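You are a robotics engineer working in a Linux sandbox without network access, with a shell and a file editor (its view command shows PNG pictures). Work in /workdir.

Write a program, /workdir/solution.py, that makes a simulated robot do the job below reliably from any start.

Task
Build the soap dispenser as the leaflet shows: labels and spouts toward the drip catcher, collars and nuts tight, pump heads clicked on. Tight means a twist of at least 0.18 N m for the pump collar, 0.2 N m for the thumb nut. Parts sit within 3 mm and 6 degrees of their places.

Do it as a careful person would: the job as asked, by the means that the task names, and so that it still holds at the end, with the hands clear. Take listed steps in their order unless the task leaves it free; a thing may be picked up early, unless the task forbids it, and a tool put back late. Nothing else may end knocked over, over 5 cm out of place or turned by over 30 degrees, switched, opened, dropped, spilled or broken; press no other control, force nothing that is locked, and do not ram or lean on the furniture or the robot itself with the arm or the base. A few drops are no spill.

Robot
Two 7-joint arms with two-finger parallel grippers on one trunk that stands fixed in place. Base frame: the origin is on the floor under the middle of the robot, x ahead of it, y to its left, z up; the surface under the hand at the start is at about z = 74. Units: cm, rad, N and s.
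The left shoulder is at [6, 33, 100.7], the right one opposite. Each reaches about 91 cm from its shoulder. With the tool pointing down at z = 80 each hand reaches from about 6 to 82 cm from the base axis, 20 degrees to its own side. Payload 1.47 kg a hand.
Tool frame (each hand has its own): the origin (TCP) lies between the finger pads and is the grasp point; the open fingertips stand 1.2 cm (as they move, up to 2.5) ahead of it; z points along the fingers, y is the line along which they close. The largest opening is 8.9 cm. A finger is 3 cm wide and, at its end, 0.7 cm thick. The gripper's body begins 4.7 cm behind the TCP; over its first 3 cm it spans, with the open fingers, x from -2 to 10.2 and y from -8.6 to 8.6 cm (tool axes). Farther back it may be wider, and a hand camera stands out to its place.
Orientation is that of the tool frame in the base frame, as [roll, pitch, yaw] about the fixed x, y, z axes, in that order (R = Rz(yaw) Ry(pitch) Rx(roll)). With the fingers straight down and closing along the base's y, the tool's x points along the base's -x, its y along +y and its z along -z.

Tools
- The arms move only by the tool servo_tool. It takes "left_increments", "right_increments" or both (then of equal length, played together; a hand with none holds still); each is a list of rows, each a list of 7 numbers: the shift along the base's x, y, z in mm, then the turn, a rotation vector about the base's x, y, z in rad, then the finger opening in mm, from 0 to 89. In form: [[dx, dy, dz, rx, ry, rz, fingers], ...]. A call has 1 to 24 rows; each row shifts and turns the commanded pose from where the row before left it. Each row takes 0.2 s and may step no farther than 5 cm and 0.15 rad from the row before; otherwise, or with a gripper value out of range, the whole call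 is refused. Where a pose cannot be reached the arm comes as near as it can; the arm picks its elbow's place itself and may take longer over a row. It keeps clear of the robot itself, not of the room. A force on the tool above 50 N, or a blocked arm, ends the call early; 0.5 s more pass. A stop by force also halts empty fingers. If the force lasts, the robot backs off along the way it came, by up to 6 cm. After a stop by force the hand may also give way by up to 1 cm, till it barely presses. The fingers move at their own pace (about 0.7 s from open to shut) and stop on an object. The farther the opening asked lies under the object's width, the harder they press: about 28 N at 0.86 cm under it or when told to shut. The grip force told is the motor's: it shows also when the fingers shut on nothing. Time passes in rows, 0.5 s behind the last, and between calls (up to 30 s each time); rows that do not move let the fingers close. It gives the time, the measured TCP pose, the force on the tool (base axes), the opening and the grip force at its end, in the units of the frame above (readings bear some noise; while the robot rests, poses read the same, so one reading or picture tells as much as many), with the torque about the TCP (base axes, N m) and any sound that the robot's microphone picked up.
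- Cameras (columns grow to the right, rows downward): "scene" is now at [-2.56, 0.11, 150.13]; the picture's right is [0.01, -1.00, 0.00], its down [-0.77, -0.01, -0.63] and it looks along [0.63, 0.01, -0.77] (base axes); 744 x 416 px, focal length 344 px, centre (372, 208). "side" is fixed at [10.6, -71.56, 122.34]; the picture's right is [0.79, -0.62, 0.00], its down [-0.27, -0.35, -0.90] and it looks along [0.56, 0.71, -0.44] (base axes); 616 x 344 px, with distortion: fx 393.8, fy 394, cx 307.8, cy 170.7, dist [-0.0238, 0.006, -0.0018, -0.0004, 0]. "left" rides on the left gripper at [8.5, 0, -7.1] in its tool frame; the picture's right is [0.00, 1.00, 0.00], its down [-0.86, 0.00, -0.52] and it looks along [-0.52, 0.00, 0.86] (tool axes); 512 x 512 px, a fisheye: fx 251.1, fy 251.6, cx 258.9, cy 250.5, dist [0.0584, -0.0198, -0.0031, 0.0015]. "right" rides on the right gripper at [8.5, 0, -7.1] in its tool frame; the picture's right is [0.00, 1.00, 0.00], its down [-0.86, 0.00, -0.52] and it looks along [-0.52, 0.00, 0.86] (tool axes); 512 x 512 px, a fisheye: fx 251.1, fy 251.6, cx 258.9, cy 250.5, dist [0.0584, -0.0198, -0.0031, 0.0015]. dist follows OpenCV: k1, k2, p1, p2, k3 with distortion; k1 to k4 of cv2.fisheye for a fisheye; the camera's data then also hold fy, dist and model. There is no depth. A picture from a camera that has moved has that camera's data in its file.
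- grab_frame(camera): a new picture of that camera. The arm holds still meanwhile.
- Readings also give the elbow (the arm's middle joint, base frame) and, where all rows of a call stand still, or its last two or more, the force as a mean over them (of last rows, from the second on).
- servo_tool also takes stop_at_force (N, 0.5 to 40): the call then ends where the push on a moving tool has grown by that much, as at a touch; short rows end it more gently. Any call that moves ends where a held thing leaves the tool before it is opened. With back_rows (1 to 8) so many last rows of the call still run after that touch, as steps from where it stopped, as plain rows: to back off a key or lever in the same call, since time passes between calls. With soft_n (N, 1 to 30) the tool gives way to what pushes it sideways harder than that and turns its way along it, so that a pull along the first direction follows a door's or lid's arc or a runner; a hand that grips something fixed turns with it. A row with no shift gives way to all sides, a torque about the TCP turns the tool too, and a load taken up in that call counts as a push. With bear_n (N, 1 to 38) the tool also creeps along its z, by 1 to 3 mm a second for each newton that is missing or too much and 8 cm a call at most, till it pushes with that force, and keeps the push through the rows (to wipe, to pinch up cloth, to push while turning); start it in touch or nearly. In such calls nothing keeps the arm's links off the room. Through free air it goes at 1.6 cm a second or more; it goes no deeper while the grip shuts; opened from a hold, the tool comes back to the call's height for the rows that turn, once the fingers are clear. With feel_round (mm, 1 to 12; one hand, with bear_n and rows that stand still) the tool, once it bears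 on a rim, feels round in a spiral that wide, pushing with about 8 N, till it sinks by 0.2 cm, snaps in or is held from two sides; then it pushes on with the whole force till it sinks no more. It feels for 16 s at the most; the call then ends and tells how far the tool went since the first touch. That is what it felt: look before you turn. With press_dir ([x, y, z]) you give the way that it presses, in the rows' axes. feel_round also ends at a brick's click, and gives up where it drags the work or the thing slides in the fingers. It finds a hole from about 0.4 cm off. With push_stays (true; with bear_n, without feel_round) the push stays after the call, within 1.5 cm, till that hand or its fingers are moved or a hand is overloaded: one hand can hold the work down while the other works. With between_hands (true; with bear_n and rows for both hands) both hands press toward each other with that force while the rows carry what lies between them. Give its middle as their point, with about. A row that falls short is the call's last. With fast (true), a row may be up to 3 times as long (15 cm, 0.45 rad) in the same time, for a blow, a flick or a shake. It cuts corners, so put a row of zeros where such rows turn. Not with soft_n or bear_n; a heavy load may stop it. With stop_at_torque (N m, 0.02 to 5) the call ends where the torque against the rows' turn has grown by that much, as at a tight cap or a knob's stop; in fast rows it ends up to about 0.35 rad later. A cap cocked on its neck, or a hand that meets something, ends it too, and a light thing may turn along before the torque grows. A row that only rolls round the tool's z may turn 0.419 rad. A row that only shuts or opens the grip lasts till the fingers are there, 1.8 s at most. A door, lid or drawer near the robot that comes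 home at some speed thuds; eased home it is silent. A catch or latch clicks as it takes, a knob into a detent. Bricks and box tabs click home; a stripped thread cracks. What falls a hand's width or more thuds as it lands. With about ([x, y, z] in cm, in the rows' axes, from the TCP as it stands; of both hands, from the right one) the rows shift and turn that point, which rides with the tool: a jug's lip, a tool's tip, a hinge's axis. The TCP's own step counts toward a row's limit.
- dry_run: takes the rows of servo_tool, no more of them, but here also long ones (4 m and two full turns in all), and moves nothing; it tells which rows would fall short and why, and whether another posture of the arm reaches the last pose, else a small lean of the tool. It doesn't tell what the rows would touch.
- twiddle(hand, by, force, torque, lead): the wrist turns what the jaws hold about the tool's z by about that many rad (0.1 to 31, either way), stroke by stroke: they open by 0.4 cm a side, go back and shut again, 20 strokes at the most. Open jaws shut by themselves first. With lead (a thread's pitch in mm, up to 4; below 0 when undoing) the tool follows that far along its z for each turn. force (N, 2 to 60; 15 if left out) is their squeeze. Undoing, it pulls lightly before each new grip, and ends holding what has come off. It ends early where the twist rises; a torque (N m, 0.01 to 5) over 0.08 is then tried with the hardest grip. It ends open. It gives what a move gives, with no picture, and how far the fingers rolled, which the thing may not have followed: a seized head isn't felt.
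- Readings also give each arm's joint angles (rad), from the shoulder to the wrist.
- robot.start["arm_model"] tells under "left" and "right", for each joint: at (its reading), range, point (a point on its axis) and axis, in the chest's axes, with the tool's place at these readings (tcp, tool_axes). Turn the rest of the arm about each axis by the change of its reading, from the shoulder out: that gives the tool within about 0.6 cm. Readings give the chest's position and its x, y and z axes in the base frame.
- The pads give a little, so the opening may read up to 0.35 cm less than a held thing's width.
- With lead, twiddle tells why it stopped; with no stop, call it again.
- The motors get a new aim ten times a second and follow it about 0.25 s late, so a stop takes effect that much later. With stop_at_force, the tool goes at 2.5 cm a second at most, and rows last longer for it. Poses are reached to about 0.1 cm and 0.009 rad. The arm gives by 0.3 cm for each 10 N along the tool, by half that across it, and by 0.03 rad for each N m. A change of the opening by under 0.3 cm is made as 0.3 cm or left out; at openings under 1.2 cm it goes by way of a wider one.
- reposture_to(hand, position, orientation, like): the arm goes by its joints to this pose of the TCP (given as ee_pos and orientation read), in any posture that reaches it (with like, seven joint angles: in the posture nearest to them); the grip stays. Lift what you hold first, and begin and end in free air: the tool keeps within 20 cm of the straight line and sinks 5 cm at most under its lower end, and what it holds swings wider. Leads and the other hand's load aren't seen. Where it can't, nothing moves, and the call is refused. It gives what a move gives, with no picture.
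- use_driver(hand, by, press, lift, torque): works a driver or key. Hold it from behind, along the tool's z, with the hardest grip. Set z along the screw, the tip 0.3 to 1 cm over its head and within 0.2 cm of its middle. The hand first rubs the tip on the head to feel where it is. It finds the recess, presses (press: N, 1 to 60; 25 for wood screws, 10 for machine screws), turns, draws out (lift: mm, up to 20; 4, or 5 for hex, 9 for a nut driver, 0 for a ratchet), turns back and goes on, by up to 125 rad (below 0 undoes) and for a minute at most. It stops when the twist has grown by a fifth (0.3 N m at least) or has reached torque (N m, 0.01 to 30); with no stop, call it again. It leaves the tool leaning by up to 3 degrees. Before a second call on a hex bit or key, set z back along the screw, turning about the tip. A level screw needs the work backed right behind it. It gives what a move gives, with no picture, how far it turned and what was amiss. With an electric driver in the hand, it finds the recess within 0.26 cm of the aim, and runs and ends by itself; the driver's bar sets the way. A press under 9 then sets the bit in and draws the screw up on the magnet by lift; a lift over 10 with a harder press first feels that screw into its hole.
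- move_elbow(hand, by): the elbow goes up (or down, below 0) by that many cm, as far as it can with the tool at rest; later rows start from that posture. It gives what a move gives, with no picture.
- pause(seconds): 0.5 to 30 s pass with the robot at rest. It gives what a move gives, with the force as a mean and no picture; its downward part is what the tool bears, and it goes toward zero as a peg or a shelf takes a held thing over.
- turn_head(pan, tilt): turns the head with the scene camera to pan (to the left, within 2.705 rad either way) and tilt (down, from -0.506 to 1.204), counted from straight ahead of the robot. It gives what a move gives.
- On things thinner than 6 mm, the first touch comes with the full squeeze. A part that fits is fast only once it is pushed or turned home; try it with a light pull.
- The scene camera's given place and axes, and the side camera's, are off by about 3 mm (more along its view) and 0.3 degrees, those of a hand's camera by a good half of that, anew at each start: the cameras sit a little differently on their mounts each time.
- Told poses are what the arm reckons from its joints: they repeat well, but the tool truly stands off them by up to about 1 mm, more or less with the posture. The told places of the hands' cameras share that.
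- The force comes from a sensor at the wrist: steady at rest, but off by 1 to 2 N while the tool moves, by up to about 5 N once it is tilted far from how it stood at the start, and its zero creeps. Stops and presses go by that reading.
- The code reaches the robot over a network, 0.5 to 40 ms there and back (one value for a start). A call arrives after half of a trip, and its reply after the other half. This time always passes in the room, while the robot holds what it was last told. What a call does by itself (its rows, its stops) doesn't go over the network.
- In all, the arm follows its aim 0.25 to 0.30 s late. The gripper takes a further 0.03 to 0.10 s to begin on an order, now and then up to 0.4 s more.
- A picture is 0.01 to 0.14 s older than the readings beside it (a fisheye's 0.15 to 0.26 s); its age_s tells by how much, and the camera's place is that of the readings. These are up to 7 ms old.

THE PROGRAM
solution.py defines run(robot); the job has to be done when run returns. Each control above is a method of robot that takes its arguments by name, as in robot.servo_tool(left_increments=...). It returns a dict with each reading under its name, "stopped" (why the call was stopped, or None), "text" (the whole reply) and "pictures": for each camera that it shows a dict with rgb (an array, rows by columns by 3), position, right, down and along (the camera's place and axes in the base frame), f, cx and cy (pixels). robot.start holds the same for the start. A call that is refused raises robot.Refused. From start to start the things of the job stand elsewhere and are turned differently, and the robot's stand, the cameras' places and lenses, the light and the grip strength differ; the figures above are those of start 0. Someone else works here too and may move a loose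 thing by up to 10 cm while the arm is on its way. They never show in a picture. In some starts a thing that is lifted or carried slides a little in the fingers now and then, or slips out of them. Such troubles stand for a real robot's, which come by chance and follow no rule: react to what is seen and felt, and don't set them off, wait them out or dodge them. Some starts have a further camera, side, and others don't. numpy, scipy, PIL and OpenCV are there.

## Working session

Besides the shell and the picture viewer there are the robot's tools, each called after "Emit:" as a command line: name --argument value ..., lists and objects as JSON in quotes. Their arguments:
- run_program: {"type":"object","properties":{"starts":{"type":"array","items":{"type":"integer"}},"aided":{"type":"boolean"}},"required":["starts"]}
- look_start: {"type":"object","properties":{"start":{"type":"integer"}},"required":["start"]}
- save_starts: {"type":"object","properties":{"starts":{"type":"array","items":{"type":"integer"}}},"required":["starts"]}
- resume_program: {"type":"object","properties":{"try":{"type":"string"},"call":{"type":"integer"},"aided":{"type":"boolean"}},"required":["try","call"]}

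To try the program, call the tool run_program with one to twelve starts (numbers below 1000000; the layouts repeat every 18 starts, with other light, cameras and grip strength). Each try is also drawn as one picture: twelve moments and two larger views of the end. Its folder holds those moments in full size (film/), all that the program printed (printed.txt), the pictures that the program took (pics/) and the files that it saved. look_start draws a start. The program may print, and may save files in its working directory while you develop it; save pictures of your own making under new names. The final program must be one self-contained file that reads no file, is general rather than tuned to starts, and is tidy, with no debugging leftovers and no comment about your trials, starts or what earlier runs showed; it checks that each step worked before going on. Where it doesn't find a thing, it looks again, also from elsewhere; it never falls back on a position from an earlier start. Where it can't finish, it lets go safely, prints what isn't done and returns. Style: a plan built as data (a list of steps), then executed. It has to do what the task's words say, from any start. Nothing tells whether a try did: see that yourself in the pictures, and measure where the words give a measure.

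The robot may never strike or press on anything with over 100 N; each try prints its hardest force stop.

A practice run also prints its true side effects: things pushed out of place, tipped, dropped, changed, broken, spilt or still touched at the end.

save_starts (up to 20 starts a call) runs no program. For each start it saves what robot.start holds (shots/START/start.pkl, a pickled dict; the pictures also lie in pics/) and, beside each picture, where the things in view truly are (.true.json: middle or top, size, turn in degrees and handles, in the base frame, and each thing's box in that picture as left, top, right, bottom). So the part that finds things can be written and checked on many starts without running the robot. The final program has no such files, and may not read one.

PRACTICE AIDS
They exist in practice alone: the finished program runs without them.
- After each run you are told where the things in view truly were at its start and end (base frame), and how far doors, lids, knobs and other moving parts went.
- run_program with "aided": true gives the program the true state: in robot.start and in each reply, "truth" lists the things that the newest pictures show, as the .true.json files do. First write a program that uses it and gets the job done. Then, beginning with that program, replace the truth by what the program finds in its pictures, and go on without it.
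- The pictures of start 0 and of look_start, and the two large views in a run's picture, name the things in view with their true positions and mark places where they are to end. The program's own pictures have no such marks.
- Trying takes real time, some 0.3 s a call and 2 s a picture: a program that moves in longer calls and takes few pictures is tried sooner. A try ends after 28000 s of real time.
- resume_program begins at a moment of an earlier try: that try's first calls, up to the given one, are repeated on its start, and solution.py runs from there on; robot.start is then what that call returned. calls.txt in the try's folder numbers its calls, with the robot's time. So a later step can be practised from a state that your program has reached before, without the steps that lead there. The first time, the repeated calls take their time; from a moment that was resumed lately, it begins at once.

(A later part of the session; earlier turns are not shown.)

```bash
cd /workdir && grep -A200 "## .* put the shampoo tube" runs/015_start0/log.txt | cut -c1-190 | grep -v "look v" | awk 'NR<=22 || NR>=62' | head -135
```

```text
## 267.0 put the shampoo tube in place
   plan pump tube 0.0s (np.float64(0.7), 'right', True, '(69.96,7.01,76.70 y14.9 t0.0)', array([15., 22.]), array([30., 22.]))
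   plan pump tube 0.0s (np.float64(0.66), 'right', True, '(69.96,7.01,76.70 y14.9 t0.0)', array([15., 22.]), array([30., 22.]))
   plan pump tube 0.0s (np.float64(0.65), 'right', True, '(69.96,7.01,76.70 y29.9 t0.0)', array([ 0., 22.]), array([30., 22.]))
[113] 270.8 r servo n15  p 69.51,-38.19,94.49 a 0.3,22.1,0.3 F 0.5,-0.3,0.3 w 3.16 j 0.2,0.6,-0.2 e 127
   pin pump tube True m0.65 s1.00 (69.86,-38.25,74.60 y0.0 t0.0) TRUE [69.9, -38.2] z[74.6, 88.1] y146.0 t0
[115] 272.5 r servo n5  p 69.63,-38.28,93.49 a -0.1,22.2,0.3 F 0.6,-0.1,0.2 w 3.16 j 0.2,0.6,-0.2 e 126
[116] 276.5 r servo n17 {'stop_at_force': 6} p 69.65,-38.28,87.51 a -0.1,22.1,0.3 F 0.7,-0.1,0.4 w 3.16 j 0.3,0.5,-0.3 e 125
   lower over -0.02 goal [ 69.64 -38.25  87.53]
[117] 277.9 r servo n3  p 69.66,-38.22,87.53 a -0,22.2,-0.2 F 0.8,-0.2,0.1 w 1.36 j 0.3,0.5,-0.3 e 125
   pin pump tube True m0.71 s0.40 (69.88,-38.19,74.60 y0.0 t0.0) TRUE [70.0, -38.2] z[74.6, 88.1] y146.0 t0
   gauge TUBE m0.71 s0.40 tool shift [-0.01  0.   -0.01] rot [-0.03  0.87 -0.  ]
[119] 280.3 r servo n9  p 69.64,-38.28,94.53 a -0.1,21.8,0.2 F 0.6,0,0 w 1.36 j 0.2,0.6,-0.2 e 127
[120] 285.7 r servo n24  p 67.23,5.37,100.67 a 29.9,22.3,-0.2 F 0.2,0,0.5 w 1.36 j 0,0.9,0 e 122
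   gauge TUBE m0.73 s0.39 tool shift [0.05 0.01 0.04] rot [ 0.01 -0.31  0.  ]
   held pump tube  (67.43,5.53,87.74 y29.9 t0.2) TRUE [67.5, 5.6] z[87.7, 101.2] y176.0 t0
[122] 288.0 r servo n8  p 69.82,6.87,100.66 a 29.9,22.3,-0.2 F 0.3,-0.2,0.5 w 1.36 j 0,1,0 e 119
[123] 293.4 r servo n24 {'stop_at_force': 5} p 69.78,6.9,90.16 a 29.9,22.2,-0.2 F 0.6,-0.1,0.7 w 1.36 j 0,0.7,0 e 118
[124] 295.6 r servo n10 {'stop_at_force': 5} p 69.76,6.88,89.64 a 29.9,22.2,-0.2 F 0.3,-0.1,1.2 w 1.36 j 0,0.7,0 e 117 stopped in row 8 (right hand): TOUCH
   lower over 0.01 goal [69.75  6.89 89.63]
[125] 296.9 r servo n3  p 69.76,6.88,89.64 a 29.9,22.2,-0.2 F 0.4,-0.2,0.7 w 3.16 j 0,0.7,0 e 117
[126] 299.5 r servo n10  p 69.76,6.87,96.62 a 29.9,22.2,-0.2 F 0.5,-0.1,0.6 w 3.16 j 0,0.9,0 e 119
[154] 358.7 r servo n24 {'stop_at_force': 5} p 69.78,-7,89.84 a 30,14.7,-0 F 0.4,-0.1,0.4 w 1.36 j -0,0.8,-0.1 e 121
[155] 360.6 r servo n9 {'stop_at_force': 5} p 69.85,-7,89.49 a 30,14.8,0 F 0.2,-0.2,0.8 w 1.36 j -0,0.8,-0.1 e 121 stopped in row 7 (right hand): TOUCH
   lower over -0.01 goal [69.79 -7.04 89.5 ]
[156] 362.2 r servo n3  p 69.85,-7,89.49 a 30,14.8,0 F 0,-0.1,0.3 w 3.16 j -0,0.8,-0.1 e 121
[157] 364.8 r servo n10  p 69.83,-7.02,96.49 a 30,14.8,0 F 0.4,-0.1,0.4 w 3.16 j -0,1,-0.1 e 122
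   confirm pump tube m0.67 s0.97 (69.95,-6.99,76.70 y29.9 t0.0) -> (69.96,-6.87,76.70 y29.9 t0.0) TRUE [70.0, -6.9] z[76.7, 90.2] y176.0 t0
## 364.8 put the shampoo collar in place
   plan pump collar 0.1s (np.float64(1.42), 'right', True, '(69.96,7.01,85.60 y29.9 t0.0)', array([ 0., 15.]), array([30., 15.]))
   plan pump collar 0.1s (np.float64(1.44), 'right', True, '(69.96,7.01,85.60 y29.9 t0.0)', array([ 0., 15.]), array([30., 15.]))
   plan pump collar 0.3s (np.float64(1.82), 'right', True, '(69.96,7.01,85.60 y29.9 t0.0)', array([ 0., 15.]), array([30., 15.]))
[159] 369.1 r servo n16  p 58.22,-27.74,84.46 a 0.2,14.8,0.1 F 0.5,-0.2,0.2 w 4.5 j -0,0.4,0.1 e 128
   pin pump collar True m0.73 s1.00 (58.49,-27.91,74.40 y0.0 t0.0) TRUE [58.6, -27.9] z[74.4, 76.1] y-178.0 t0
[161] 370.8 r servo n5  p 58.4,-27.92,83.5 a 0.2,14.8,0.1 F 0.4,-0.1,0.5 w 4.5 j -0,0.4,0.1 e 128
[162] 374.9 r servo n18 {'stop_at_force': 6} p 58.37,-27.93,77.44 a -0.3,15.2,0.1 F 0.5,-0.2,0.3 w 4.5 j -0,0.2,0.1 e 126
   lower over -0.02 goal [ 58.36 -27.91  77.46]
[163] 376.5 r servo n3  p 58.37,-27.93,77.44 a -0.3,15.2,0.1 F 0.5,0,0.3 w 0.0 j -0,0.2,0.1 e 126
## 376.5   again: the fingers didn't shut on it
[164] 377.9 r servo n3  p 58.37,-27.93,77.44 a -0.3,15.2,0.1 F 0.6,-0.2,0.4 w 1.49 j -0,0.2,0.1 e 126
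[165] 380.5 r servo n10  p 58.36,-27.96,84.42 a -0.3,15.2,0.1 F 0.7,-0.1,0.2 w 1.49 j -0,0.4,0.1 e 128
[166] 383.4 r servo n12  p 51.11,-28.42,97.32 a 5.5,20.7,0.1 F 0.7,-0.2,0.3 w 1.49 j -0,0.6,0 e 130
[167] 385.2 r servo n3  p 51.11,-28.41,97.32 a 5.5,20.7,0.1 F 0.8,-0.2,0.2 w 8.87 j -0,0.6,0 e 130
   refind pump collar True (55.37,-26.90,74.40 y0.0 t0.0) TRUE [55.5, -27.0] z[74.4, 76.1] y-179.0 t0
   plan pump collar 0.1s (np.float64(1.5), 'right', True, '(69.96,7.01,85.60 y14.9 t0.0)', array([15., 15.]), array([30., 15.]))
   plan pump collar 0.1s (np.float64(1.44), 'right', True, '(69.96,7.01,85.60 y29.9 t0.0)', array([ 0., 15.]), array([30., 15.]))
   plan pump collar 0.3s (np.float64(1.89), 'right', True, '(69.96,7.01,85.60 y29.9 t0.0)', array([ 0., 15.]), array([30., 15.]))
[169] 389.1 r servo n13  p 58.49,-34.21,84.43 a 0.2,15.2,0.1 F 0.7,-0.2,0.2 w 4.53 j 0.1,0.4,-0.1 e 128
   pin pump collar True m0.75 s1.00 (58.74,-34.35,74.40 y0.0 t0.0) TRUE [58.8, -34.3] z[74.4, 76.1] y-178.0 t0
[171] 390.8 r servo n5  p 58.63,-34.32,83.46 a 0.3,15.2,0.1 F 0.6,-0.3,0.3 w 4.53 j 0.1,0.4,-0.1 e 128
[172] 394.8 r servo n17 {'stop_at_force': 6} p 58.62,-34.37,77.43 a -0.2,15.1,-0 F 0.5,-0.2,0.1 w 4.53 j 0.2,0.2,-0.1 e 126
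   lower over -0.03 goal [ 58.62 -34.35  77.46]
[173] 396.1 r servo n3  p 58.62,-34.37,77.42 a -0.2,15.1,-0 F 0.4,-0.3,0.3 w 3.19 j 0.2,0.2,-0.1 e 126
   pin pump collar True m0.69 s0.69 (58.66,-34.30,74.40 y0.0 t0.0) TRUE [58.8, -34.3] z[74.4, 76.1] y-178.0 t0
   gauge COLLAR m0.84 s0.68 tool shift [ 0.17 -0.   -0.17] rot [ 0.05 -2.47  0.  ]
[175] 398.6 r servo n9  p 58.66,-34.35,84.49 a -0.2,14.8,-0 F 0.6,-0.2,0.1 w 3.19 j 0.1,0.4,-0.1 e 128
[176] 404.0 r servo n24  p 66.47,4.99,94.41 a 29.8,15.2,0.1 F 0.3,-0.3,0.5 w 3.19 j -0.1,1,0.1 e 120
   gauge COLLAR m0.71 s0.69 tool shift [0.06 0.05 0.03] rot [-0.9  -0.06  0.  ]
   held pump collar SLID (66.56,5.05,91.38 y30.0 t0.8) TRUE [66.6, 5.1] z[91.4, 93.1] y-148.0 t0
[178] 407.1 r servo n12  p 69.89,6.99,94.46 a 29.7,15.2,0.7 F 0.3,0,0.7 w 3.19 j -0.1,1.1,0.1 e 114
[179] 410.9 r servo n23 {'stop_at_force': 5} p 69.91,6.89,88.71 a 29.7,14.6,0.8 F 0.5,-0.4,-2.3 w 3.19 j -0.1,1,0.1 e 114 stopped in row 17 (right hand): TOUCH
   lower over 0.08 goal [69.96  6.96 88.63]
[180] 412.3 r servo n3  p 69.94,6.99,89.06 a 29.7,14.9,0.8 F 0.2,-0.2,0.5 w 4.53 j -0.1,1,0.1 e 114
[181] 414.9 r servo n10  p 69.95,7.01,96.06 a 29.7,14.9,0.8 F 0.3,-0.2,0.5 w 4.53 j -0.1,1.2,0.1 e 113
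   confirm pump collar m0.63 s0.89 (69.96,7.01,85.60 y29.9 t0.0) -> (69.91,7.11,85.60 y29.9 t0.0) TRUE [70.0, 7.1] z[85.6, 87.3] y-152.0 t0
## 414.9 tighten the shampoo collar
[183] 420.3 r servo n24  p 42.03,-45.97,106.33 a 0.1,15.1,-0.1 F 0.5,0,0.2 w 8.87 j -0.1,1.1,-0.2 e 128
[184] 425.1 l servo n21  p 69.92,7.08,95.47 a -22.2,1.1,0 F 0.1,0.5,0.3 w 4.5 j -0.3,1.5,0.1 e 115
   confirm pump collar m0.77 s0.87 (69.96,7.01,85.60 y29.9 t0.0) -> (69.94,7.11,85.60 y29.9 t0.0) TRUE [70.0, 7.1] z[85.6, 87.3] y-152.0 t0
[186] 427.4 l servo n8  p 69.95,7.14,92.53 a -22.2,0,0 F -0.1,0.4,0 w 4.5 j -0.3,1.4,0.1 e 114
[187] 430.8 l servo n14 {'stop_at_force': 6} p 69.97,7.09,88.44 a -22.2,0,0 F 0.1,0.4,0.1 w 4.5 j -0.3,1.3,0.1 e 114
   lower over -0.02 goal [69.94  7.11 88.46]
[188] 439.1 l twidd n0 {'by': 2.5132741228718345, 'lead': 3.0, 'torque': 0.25} p 69.95,7.09,88.35 a -166.1,0.3,0.1 F -0.3,0.2,0.1 w 4.87 j -0.5,1.4,-2.3 e 113 fingers rolled: 2.513 strokes: 
[189] 440.6 l servo n5  p 69.94,7.09,88.34 a -166.1,-0.2,0.2 F 0,0.6,0 w 4.87 j -0.5,1.3,-2.3 e 114
[190] 464.5 l twidd n0 {'by': 2.5132741228718345, 'lead': 3.0, 'torque': 0.25} p 69.92,6.92,88.25 a -130.3,-0.4,0.3 F 0.1,0.5,0 w 4.87 j -0.4,1.3,-1.7 e 114 fingers rolled: 2.513 strokes: 3
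[191] 466.1 l servo n5  p 69.9,7.06,88.13 a -130.3,-0.1,-0.1 F 0,0.3,0.2 w 4.87 j -0.4,1.3,-1.7 e 114
[192] 482.0 l twidd n0 {'by': 2.5132741228718345, 'lead': 3.0, 'torque': 0.25} p 69.93,6.99,88.07 a -154.3,-0.1,-0.5 F 0.3,0.1,-0.1 w 4.87 j -0.4,1.3,-2.1 e 114 fingers rolled: 2.513 strokes
[193] 483.6 l servo n5  p 69.92,7.08,88.07 a -154.3,0.1,-0 F 0.1,0.7,0.4 w 4.87 j -0.4,1.3,-2.2 e 114
[194] 498.9 l twidd n0 {'by': 2.5132741228718345, 'lead': 3.0, 'torque': 0.25} p 70.04,7.03,87.92 a -178.3,0,0 F -0.6,0.2,-0.2 w 4.87 j -0.4,1.3,-2.6 e 114 fingers rolled: 2.513 strokes: 2
[195] 500.5 l servo n5  p 69.9,7.13,88.03 a -178.3,0,0 F -0.3,0.2,0.1 w 4.87 j -0.4,1.3,-2.6 e 114
[196] 523.5 l twidd n0 {'by': 2.5132741228718345, 'lead': 3.0, 'torque': 0.25} p 69.93,7.03,87.95 a -142.5,-0.3,-0.1 F -0.4,0.4,-0.2 w 4.87 j -0.3,1.3,-2 e 114 fingers rolled: 2.513 strokes:
[197] 525.1 l servo n5  p 69.95,7.11,87.84 a -142.5,-0.3,-0.1 F -0.1,0.3,-0.4 w 4.87 j -0.3,1.3,-2 e 114
[198] 547.0 l twidd n0 {'by': 2.5132741228718345, 'lead': 3.0, 'torque': 0.25} p 69.86,7.13,87.9 a -82,-0.1,0.3 F -0.3,0.3,-0.4 w 4.93 j -0.2,1.3,-1 e 115 fingers rolled: 0.908 strokes: 3 st
[199] 549.5 l servo n10  p 69.8,7.11,94.92 a -82,-0.1,0.3 F -0.3,0.5,-0.2 w 4.93 j -0.2,1.5,-1 e 114
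   confirm pump collar m0.61 s0.86 (69.96,7.01,85.00 y-0.1 t0.0) -> (70.06,6.97,85.00 y-0.1 t0.0) TRUE [70.0, 7.0] z[85.0, 86.7] y158.0 t0
## 549.5 put the conditioner collar in place
   plan pump collar 0.1s (np.float64(1.01), 'right', True, '(69.95,0.01,85.60 y14.9 t0.0)', array([15., 10.]), array([30., 10.]))
   plan pump collar 0.1s (np.float64(1.5), 'right', True, '(69.95,0.01,85.60 y29.9 t0.0)', array([ 0., 10.]), array([30., 10.]))
[201] 555.1 l servo n23  p 42.02,46.08,106.02 a -0,15,-0.1 F -0.2,0.1,0.2 w 4.93 j 0.1,1.1,-0.4 e 129
[202] 559.3 r servo n18  p 55.3,-26.89,84.74 a 14.8,10.3,-0 F 0.2,-0.2,0.5 w 4.43 j 0.1,0.5,-0.2 e 129
   pin pump collar True m0.74 s1.00 (55.43,-26.96,74.40 y0.0 t0.0) TRUE [55.5, -27.0] z[74.4, 76.1] y-179.0 t0
[204] 561.0 r servo n5  p 55.31,-26.91,83.73 a 14.8,10.3,-0 F 0.2,-0.5,0.6 w 4.43 j 0.1,0.5,-0.2 e 129
[205] 565.0 r servo n17 {'stop_at_force': 6} p 55.36,-26.94,77.75 a 14.8,10.3,-0 F 0.3,-0.2,0.6 w 4.43 j 0.2,0.3,-0.3 e 127
   lower over 0.37 goal [ 55.35 -26.99  77.38]
## 565.0   again: the fingers met something on the way down
[206] 567.6 r servo n10  p 55.33,-26.96,84.73 a 14.8,10.3,-0 F 0.1,-0.3,0.3 w 4.43 j 0.1,0.5,-0.2 e 129
[207] 570.8 r servo n13  p 47.81,-27.62,97.85 a 7.1,19.5,-0 F 0.4,-0.2,0.8 w 4.43 j -0.1,0.7,0.1 e 130
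[208] 572.3 r servo n3  p 47.82,-27.62,97.85 a 7.1,19.5,-0 F 0.3,-0.3,0.7 w 8.87 j -0.1,0.7,0.1 e 130
   refind pump collar True (55.42,-26.88,74.40 y0.0 t0.0) TRUE [55.5, -27.0] z[74.4, 76.1] y-179.0 t0
   plan pump collar 0.1s (np.float64(1.02), 'right', True, '(69.95,0.01,85.60 y-0.1 t0.0)', array([30., 10.]), array([30., 10.]))
   plan pump collar 0.1s (np.float64(1.54), 'right', True, '(69.95,0.01,85.60 y29.9 t0.0)', array([ 0., 10.]), array([30., 10.]))
[210] 576.3 r servo n15  p 55.32,-26.9,84.77 a 29.7,10.2,0.3 F 0.2,-0.2,0.7 w 4.43 j 0.2,0.6,-0.6 e 129
   pin pump collar True m0.75 s1.00 (55.39,-26.98,74.40 y0.0 t0.0) TRUE [55.5, -27.0] z[74.4, 76.1] y-179.0 t0
[212] 578.0 r servo n5  p 55.32,-26.99,83.74 a 29.7,10.2,0.3 F 0.1,-0.4,0.6 w 4.43 j 0.2,0.5,-0.6 e 128
[213] 582.0 r servo n17 {'stop_at_force': 6} p 55.33,-26.97,77.73 a 29.7,10.2,0.3 F 0,-0.4,0.7 w 4.43 j 0.3,0.4,-0.7 e 127
   lower over 0.35 goal [ 55.32 -27.02  77.38]
## 582.0   again: the fingers met something on the way down
[214] 584.6 r servo n10  p 55.32,-27.01,84.7 a 29.7,10.2,0.3 F -0.1,-0.3,0.5 w 4.43 j 0.2,0.6,-0.6 e 129
[215] 588.1 r servo n15  p 47.75,-27.7,97.81 a 7.1,19.5,-0.1 F 0.6,-0.3,0.4 w 4.43 j -0.1,0.7,0.1 e 130
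[216] 589.7 r servo n3  p 47.75,-27.7,97.81 a 7.1,19.5,-0.1 F 0.4,-0.3,0.6 w 8.83 j -0.1,0.7,0.1 e 130
   refind pump collar True (55.45,-26.93,74.40 y0.0 t0.0) TRUE [55.5, -27.0] z[74.4, 76.1] y-179.0 t0
   plan pump collar 0.1s (np.float64(1.02), 'right', True, '(69.95,0.01,85.60 y-0.1 t0.0)', array([30., 10.]), array([30., 10.]))
   plan pump collar 0.1s (np.float64(1.53), 'right', True, '(69.95,0.01,85.60 y29.9 t0.0)', array([ 0., 10.]), array([30., 10.]))
[218] 593.8 r servo n15  p 55.39,-26.9,84.76 a 29.8,10.1,0.2 F 0,-0.2,0.7 w 4.53 j 0.2,0.6,-0.6 e 129
   pin pump collar True m0.75 s1.00 (55.40,-27.00,74.40 y0.0 t0.0) TRUE [55.5, -27.0] z[74.4, 76.1] y-179.0 t0
[220] 595.5 r servo n5  p 55.33,-27.02,83.74 a 29.8,10.1,0.2 F -0.1,-0.3,0.7 w 4.53 j 0.2,0.5,-0.6 e 128
[221] 599.5 r servo n17 {'stop_at_force': 6} p 55.31,-27.01,77.71 a 29.7,10.1,0.2 F 0.1,-0.3,0.6 w 4.53 j 0.3,0.4,-0.7 e 127
   lower over 0.33 goal [ 55.33 -27.04  77.38]
[222] 600.9 r servo n3  p 55.3,-27.01,77.72 a 29.7,10.1,0.2 F 0,-0.1,0.5 w 3.19 j 0.3,0.4,-0.7 e 127
   pin pump collar True m0.68 s0.74 (55.33,-26.93,74.40 y0.0 t0.0) TRUE [55.4, -26.9] z[74.4, 76.1] y-180.0 t0
   gauge COLLAR m0.79 s0.73 tool shift [ 0.1   0.01 -0.14] rot [ 1.06 -2.03 -0.01]
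[224] 603.3 r servo n9  p 55.32,-26.98,84.73 a 29.7,10.1,0.2 F 0.1,-0.3,0.5 w 3.19 j 0.2,0.6,-0.6 e 129
[225] 608.0 r servo n20  p 66.43,-1.98,95.05 a 29.8,10.4,0 F 0,-0.3,0.6 w 3.19 j 0.1,1.1,-0.1 e 122
   gauge COLLAR m0.78 s0.69 tool shift [ 0.1   0.01 -0.05] rot [-0.05 -0.59 -0.  ]
   held pump collar  (66.48,-1.90,91.73 y0.1 t0.3) TRUE [66.6, -1.8] z[91.7, 93.4] y-180.0 t0
[227] 611.0 r servo n12  p 69.91,-0.03,95.09 a 29.8,10.4,0 F 0,-0.4,0.6 w 3.19 j 0.1,1.2,-0.1 e 117
[228] 615.2 r servo n23 {'stop_at_force': 5} p 69.94,0.03,89.77 a 29.8,10.3,0 F -0.2,-0.3,1.2 w 3.19 j 0.1,1.1,-0.1 e 117 stopped in row 18 (right hand): TOUCH
   lower over 0.85 goal [69.92 -0.04 88.92]
[229] 618.3 r servo n3 {'bear_n': 8, 'feel_round': 3} p 69.91,-0.06,88.98 a 29.4,9.9,0.2 F -0.7,-0.5,1.6 w 3.19 j 0.1,1.1,-0.1 e 116 the right tool went since the first touch: [-0.08, -0.09,
## 618.3   again: stopped in row 3 (right hand): it sank and bears again, or is held from two sides; the commanded pose is now the measured one
[230] 623.9 r servo n24  p 47.06,-27.83,87.86 a 31.2,10.6,2.2 F -2.9,0.4,2.3 w 3.25 j 0.1,0.6,-0.6 e 130 stopped in row 24 (right hand): the force on the tool passed its limit at 50 N (the r
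## 623.9   again: stopped in row 24 (right hand): the force on the tool passed its limit at 50 N (the readings are from after the stop); the commanded pose is now the measured one
[231] 626.5 r servo n10  p 51.14,-28.23,88.07 a 30.7,9.1,3.1 F -6.2,-1.5,2.3 w 3.29 j 0.2,0.7,-0.6 e 130 stopped in row 8 (right hand): the force on the tool passed its limit at 63 N (the re
## 626.5   again: stopped in row 8 (right hand): the force on the tool passed its limit at 63 N (the readings are from after the stop); the commanded pose is now the measured one
[232] 628.4 r servo n9  p 51.57,-28.15,88.09 a 30.8,9.3,3.1 F -8.3,0.3,5.8 w 3.32 j 0.2,0.7,-0.6 e 130 stopped in row 7 (right hand): the force on the tool passed its limit at 59 N (the read
```

```bash
cd /workdir && grep -h "twid" runs/015_start0/log.txt | cut -c180-330; grep -ih "twid" runs/00[6-9]*/printed.txt runs/010*/printed.txt | cut -c1-260 | head -30; grep -B6 -m1 "fell short" runs/015_start2/log.txt | cut -c1-420;  grep -B8 -m1 "fell short" runs/015_start4/log.txt | cut -c1-420
```

```text
3 strokes: 2
strokes: 3
513 strokes: 2
trokes: 2
13 strokes: 3
rokes: 3 stopped: the twist at the wrist rose to the torque asked for
## 77.2 keep the lock bar in reach
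   plan lock bar 0.0s (np.float64(0.29), 'left', True, '(64.94,-0.02,84.55 y-0.0 t0.0)', array([-59.,   0.]), array([-90.,  -0.]))
## 77.2 keep the conditioner bottle in reach
   plan conditioner 0.0s (np.float64(3.46), 'left', True, '(64.94,-0.02,75.20 y-0.0 t0.0)', array([37., 32.]), array([-120.,   32.]))
## 77.2 keep the body wash bottle in reach
[34] 102.5 l servo n20  p 20.3,28.59,92.79 a -8.8,11.8,-0.2 F 0,0.2,0.1 w 8.88 j -0.2,1.6,0.3 e 101 left hand out of reach, approached as far as the arm can: row 13 (row 13: the arm would meet the robot's body; short by 0.6 cm and 0.017 rad)
## 102.5   again: the arm fell short
[88] 225.1 r servo n18 {'stop_at_force': 6} p 29.77,17.08,85.93 a 148,0.1,-0.1 F -0.2,-0.3,-0.1 w 4.45 j -0.3,0.9,-1.3 e 125
   lower over -0.06 goal [29.77 17.05 85.99]
[89] 226.7 r servo n3  p 29.77,17.1,85.95 a 148,0.1,-0.1 F 0.1,0.5,-0.2 w 2.48 j -0.3,0.9,-1.3 e 125
[90] look v030 right
   pin conditioner True m0.80 s0.74 (29.77,17.05,74.00 y168.3 t0.0) TRUE [29.8, 17.0] z[74.0, 85.0] y168.0 t0
   gauge CONDITIONER m0.79 s0.74 tool shift [ 0.05  0.   -0.05] rot [ 0.04  0.26 -0.35]
[91] 229.1 r servo n9  p 29.79,17.15,92.99 a 148,0.1,-0.1 F -0.5,-0.2,-2.6 w 2.48 j -0.2,1.1,-1.3 e 127
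[92] 230.4 r servo n24  p 24.96,17.05,92.97 a 147.9,0.1,0 F -0.4,-0.3,-2.7 w 2.48 j -0.2,1.1,-1.2 e 128 right hand out of reach, approached as far as the arm can: row 3 (row 3: the arm would meet the other arm; short by 1.4 cm and 0.0 rad)
## 230.4   again: the arm fell short
```

```bash
cd /workdir && ls runs | head -20; grep -h -B1 "twiddle" runs/010*/calls.txt | cut -c1-170 | head -50; grep -h "rolled" runs/0*/printed.txt | cut -c1-300 | head
```

```text
002_start0
003_start0
004_start0
005_start0
006_start0
007_start0
008_start0
009_start0
010_start0
011_start1
011_start4
011_start6
012_start10
012_start11
012_start14
012_start15
012_start16
012_start17
012_start2
012_start3
116 193.9 s servo_tool
117 264.1 s twiddle
--
126 281.5 s servo_tool
127 336.4 s twiddle
--
137 359.2 s servo_tool
138 418.9 s twiddle
--
208 494.7 s grab_frame
209 514.0 s twiddle
210 514.0 s grab_frame
211 541.8 s twiddle
212 541.9 s grab_frame
213 569.6 s twiddle
214 569.6 s grab_frame
215 597.4 s twiddle
216 597.4 s grab_frame
217 624.9 s twiddle
218 624.9 s grab_frame
219 652.8 s twiddle
220 652.8 s grab_frame
221 673.5 s twiddle
--
244 700.9 s servo_tool
245 729.6 s twiddle
246 729.6 s grab_frame
247 758.2 s twiddle
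248 758.2 s grab_frame
249 786.9 s twiddle
250 786.9 s grab_frame
251 814.9 s twiddle
252 815.0 s grab_frame
253 843.9 s twiddle
254 843.9 s grab_frame
255 880.0 s twiddle
212.2 r p 70.03,-7,88.28 yaw -29.7 lean 0.1,-0.1 F -0.2,-0.2,0.1 T 0.03,-0.02,0 w 4.84 g 0.1 fingers rolled: 3.002 | strokes: 3
260.7 r p 70.02,-7.03,87.81 yaw 2.2 lean 0.5,-0.2 F 0.1,0.2,0.1 T -0.03,0.01,0 w 4.84 g 0.0 fingers rolled: 9.739 | strokes: 6 | stopped: the twist at the wrist rose to the torque asked for
297.3 r p 69.6,-0.09,88.4 yaw -24.8 lean 2.6,1.2 F 0.1,0,0 T 0,0.02,0 w 4.84 g 0.0 fingers rolled: 3.002 | strokes: 3
346.2 r p 69.49,-0.14,88.91 yaw 8.2 lean 3.3,1.4 F 0.1,0,0.1 T -0.01,0.01,-0.01 w 4.87 g 0.1 fingers rolled: 9.721 | strokes: 6 | stopped: the twist at the wrist rose to the torque asked for
387.2 l p 70.03,7.04,88.24 yaw -73.8 lean -0,-0.1 F -0.3,0.3,0.2 T -0.04,-0.06,0 w 4.87 g 0.1 fingers rolled: 3.002 | strokes: 3
435.5 l p 70.02,7,87.72 yaw -45.0 lean 0.3,0.3 F -0.1,0.2,-0.4 T -0.04,-0.01,0 w 4.93 g 0.1 fingers rolled: 9.826 | strokes: 6 | stopped: the twist at the wrist rose to the torque asked for
264.1 r p 70.1,-7.06,88.09 yaw 13.3 lean -0.1,0.8 F -0.1,-0.1,0.2 T 0.02,-0.02,0 w 4.84 g 0.1 fingers rolled: 15.586 | strokes: 8 | stopped: the twist at the wrist rose to the torque asked for
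336.4 r p 69.31,-0.34,89.39 yaw 36.3 lean 4.7,2.2 F 0.9,-1,0.9 T -0.01,0.02,-0.01 w 1.4 g 28.5 fingers rolled: 12.392 | strokes: 5 | stopped: the grip shut on nothing
418.9 l p 70.06,7.04,87.72 yaw 15.9 lean 0.2,0.4 F -0.2,0.2,0.4 T -0.04,-0.05,0.01 w 4.84 g 0.1 fingers rolled: 12.497 | strokes: 7 | stopped: the twist at the wrist rose to the torque asked for
514.0 r p 70.01,-12.52,88.63 yaw -162.1 lean -0.1,-0.3 F 0,-0.4,0.4 T 0.06,0,0 w 3.81 g 0.0 fingers rolled: 6.283 | strokes: 3
```

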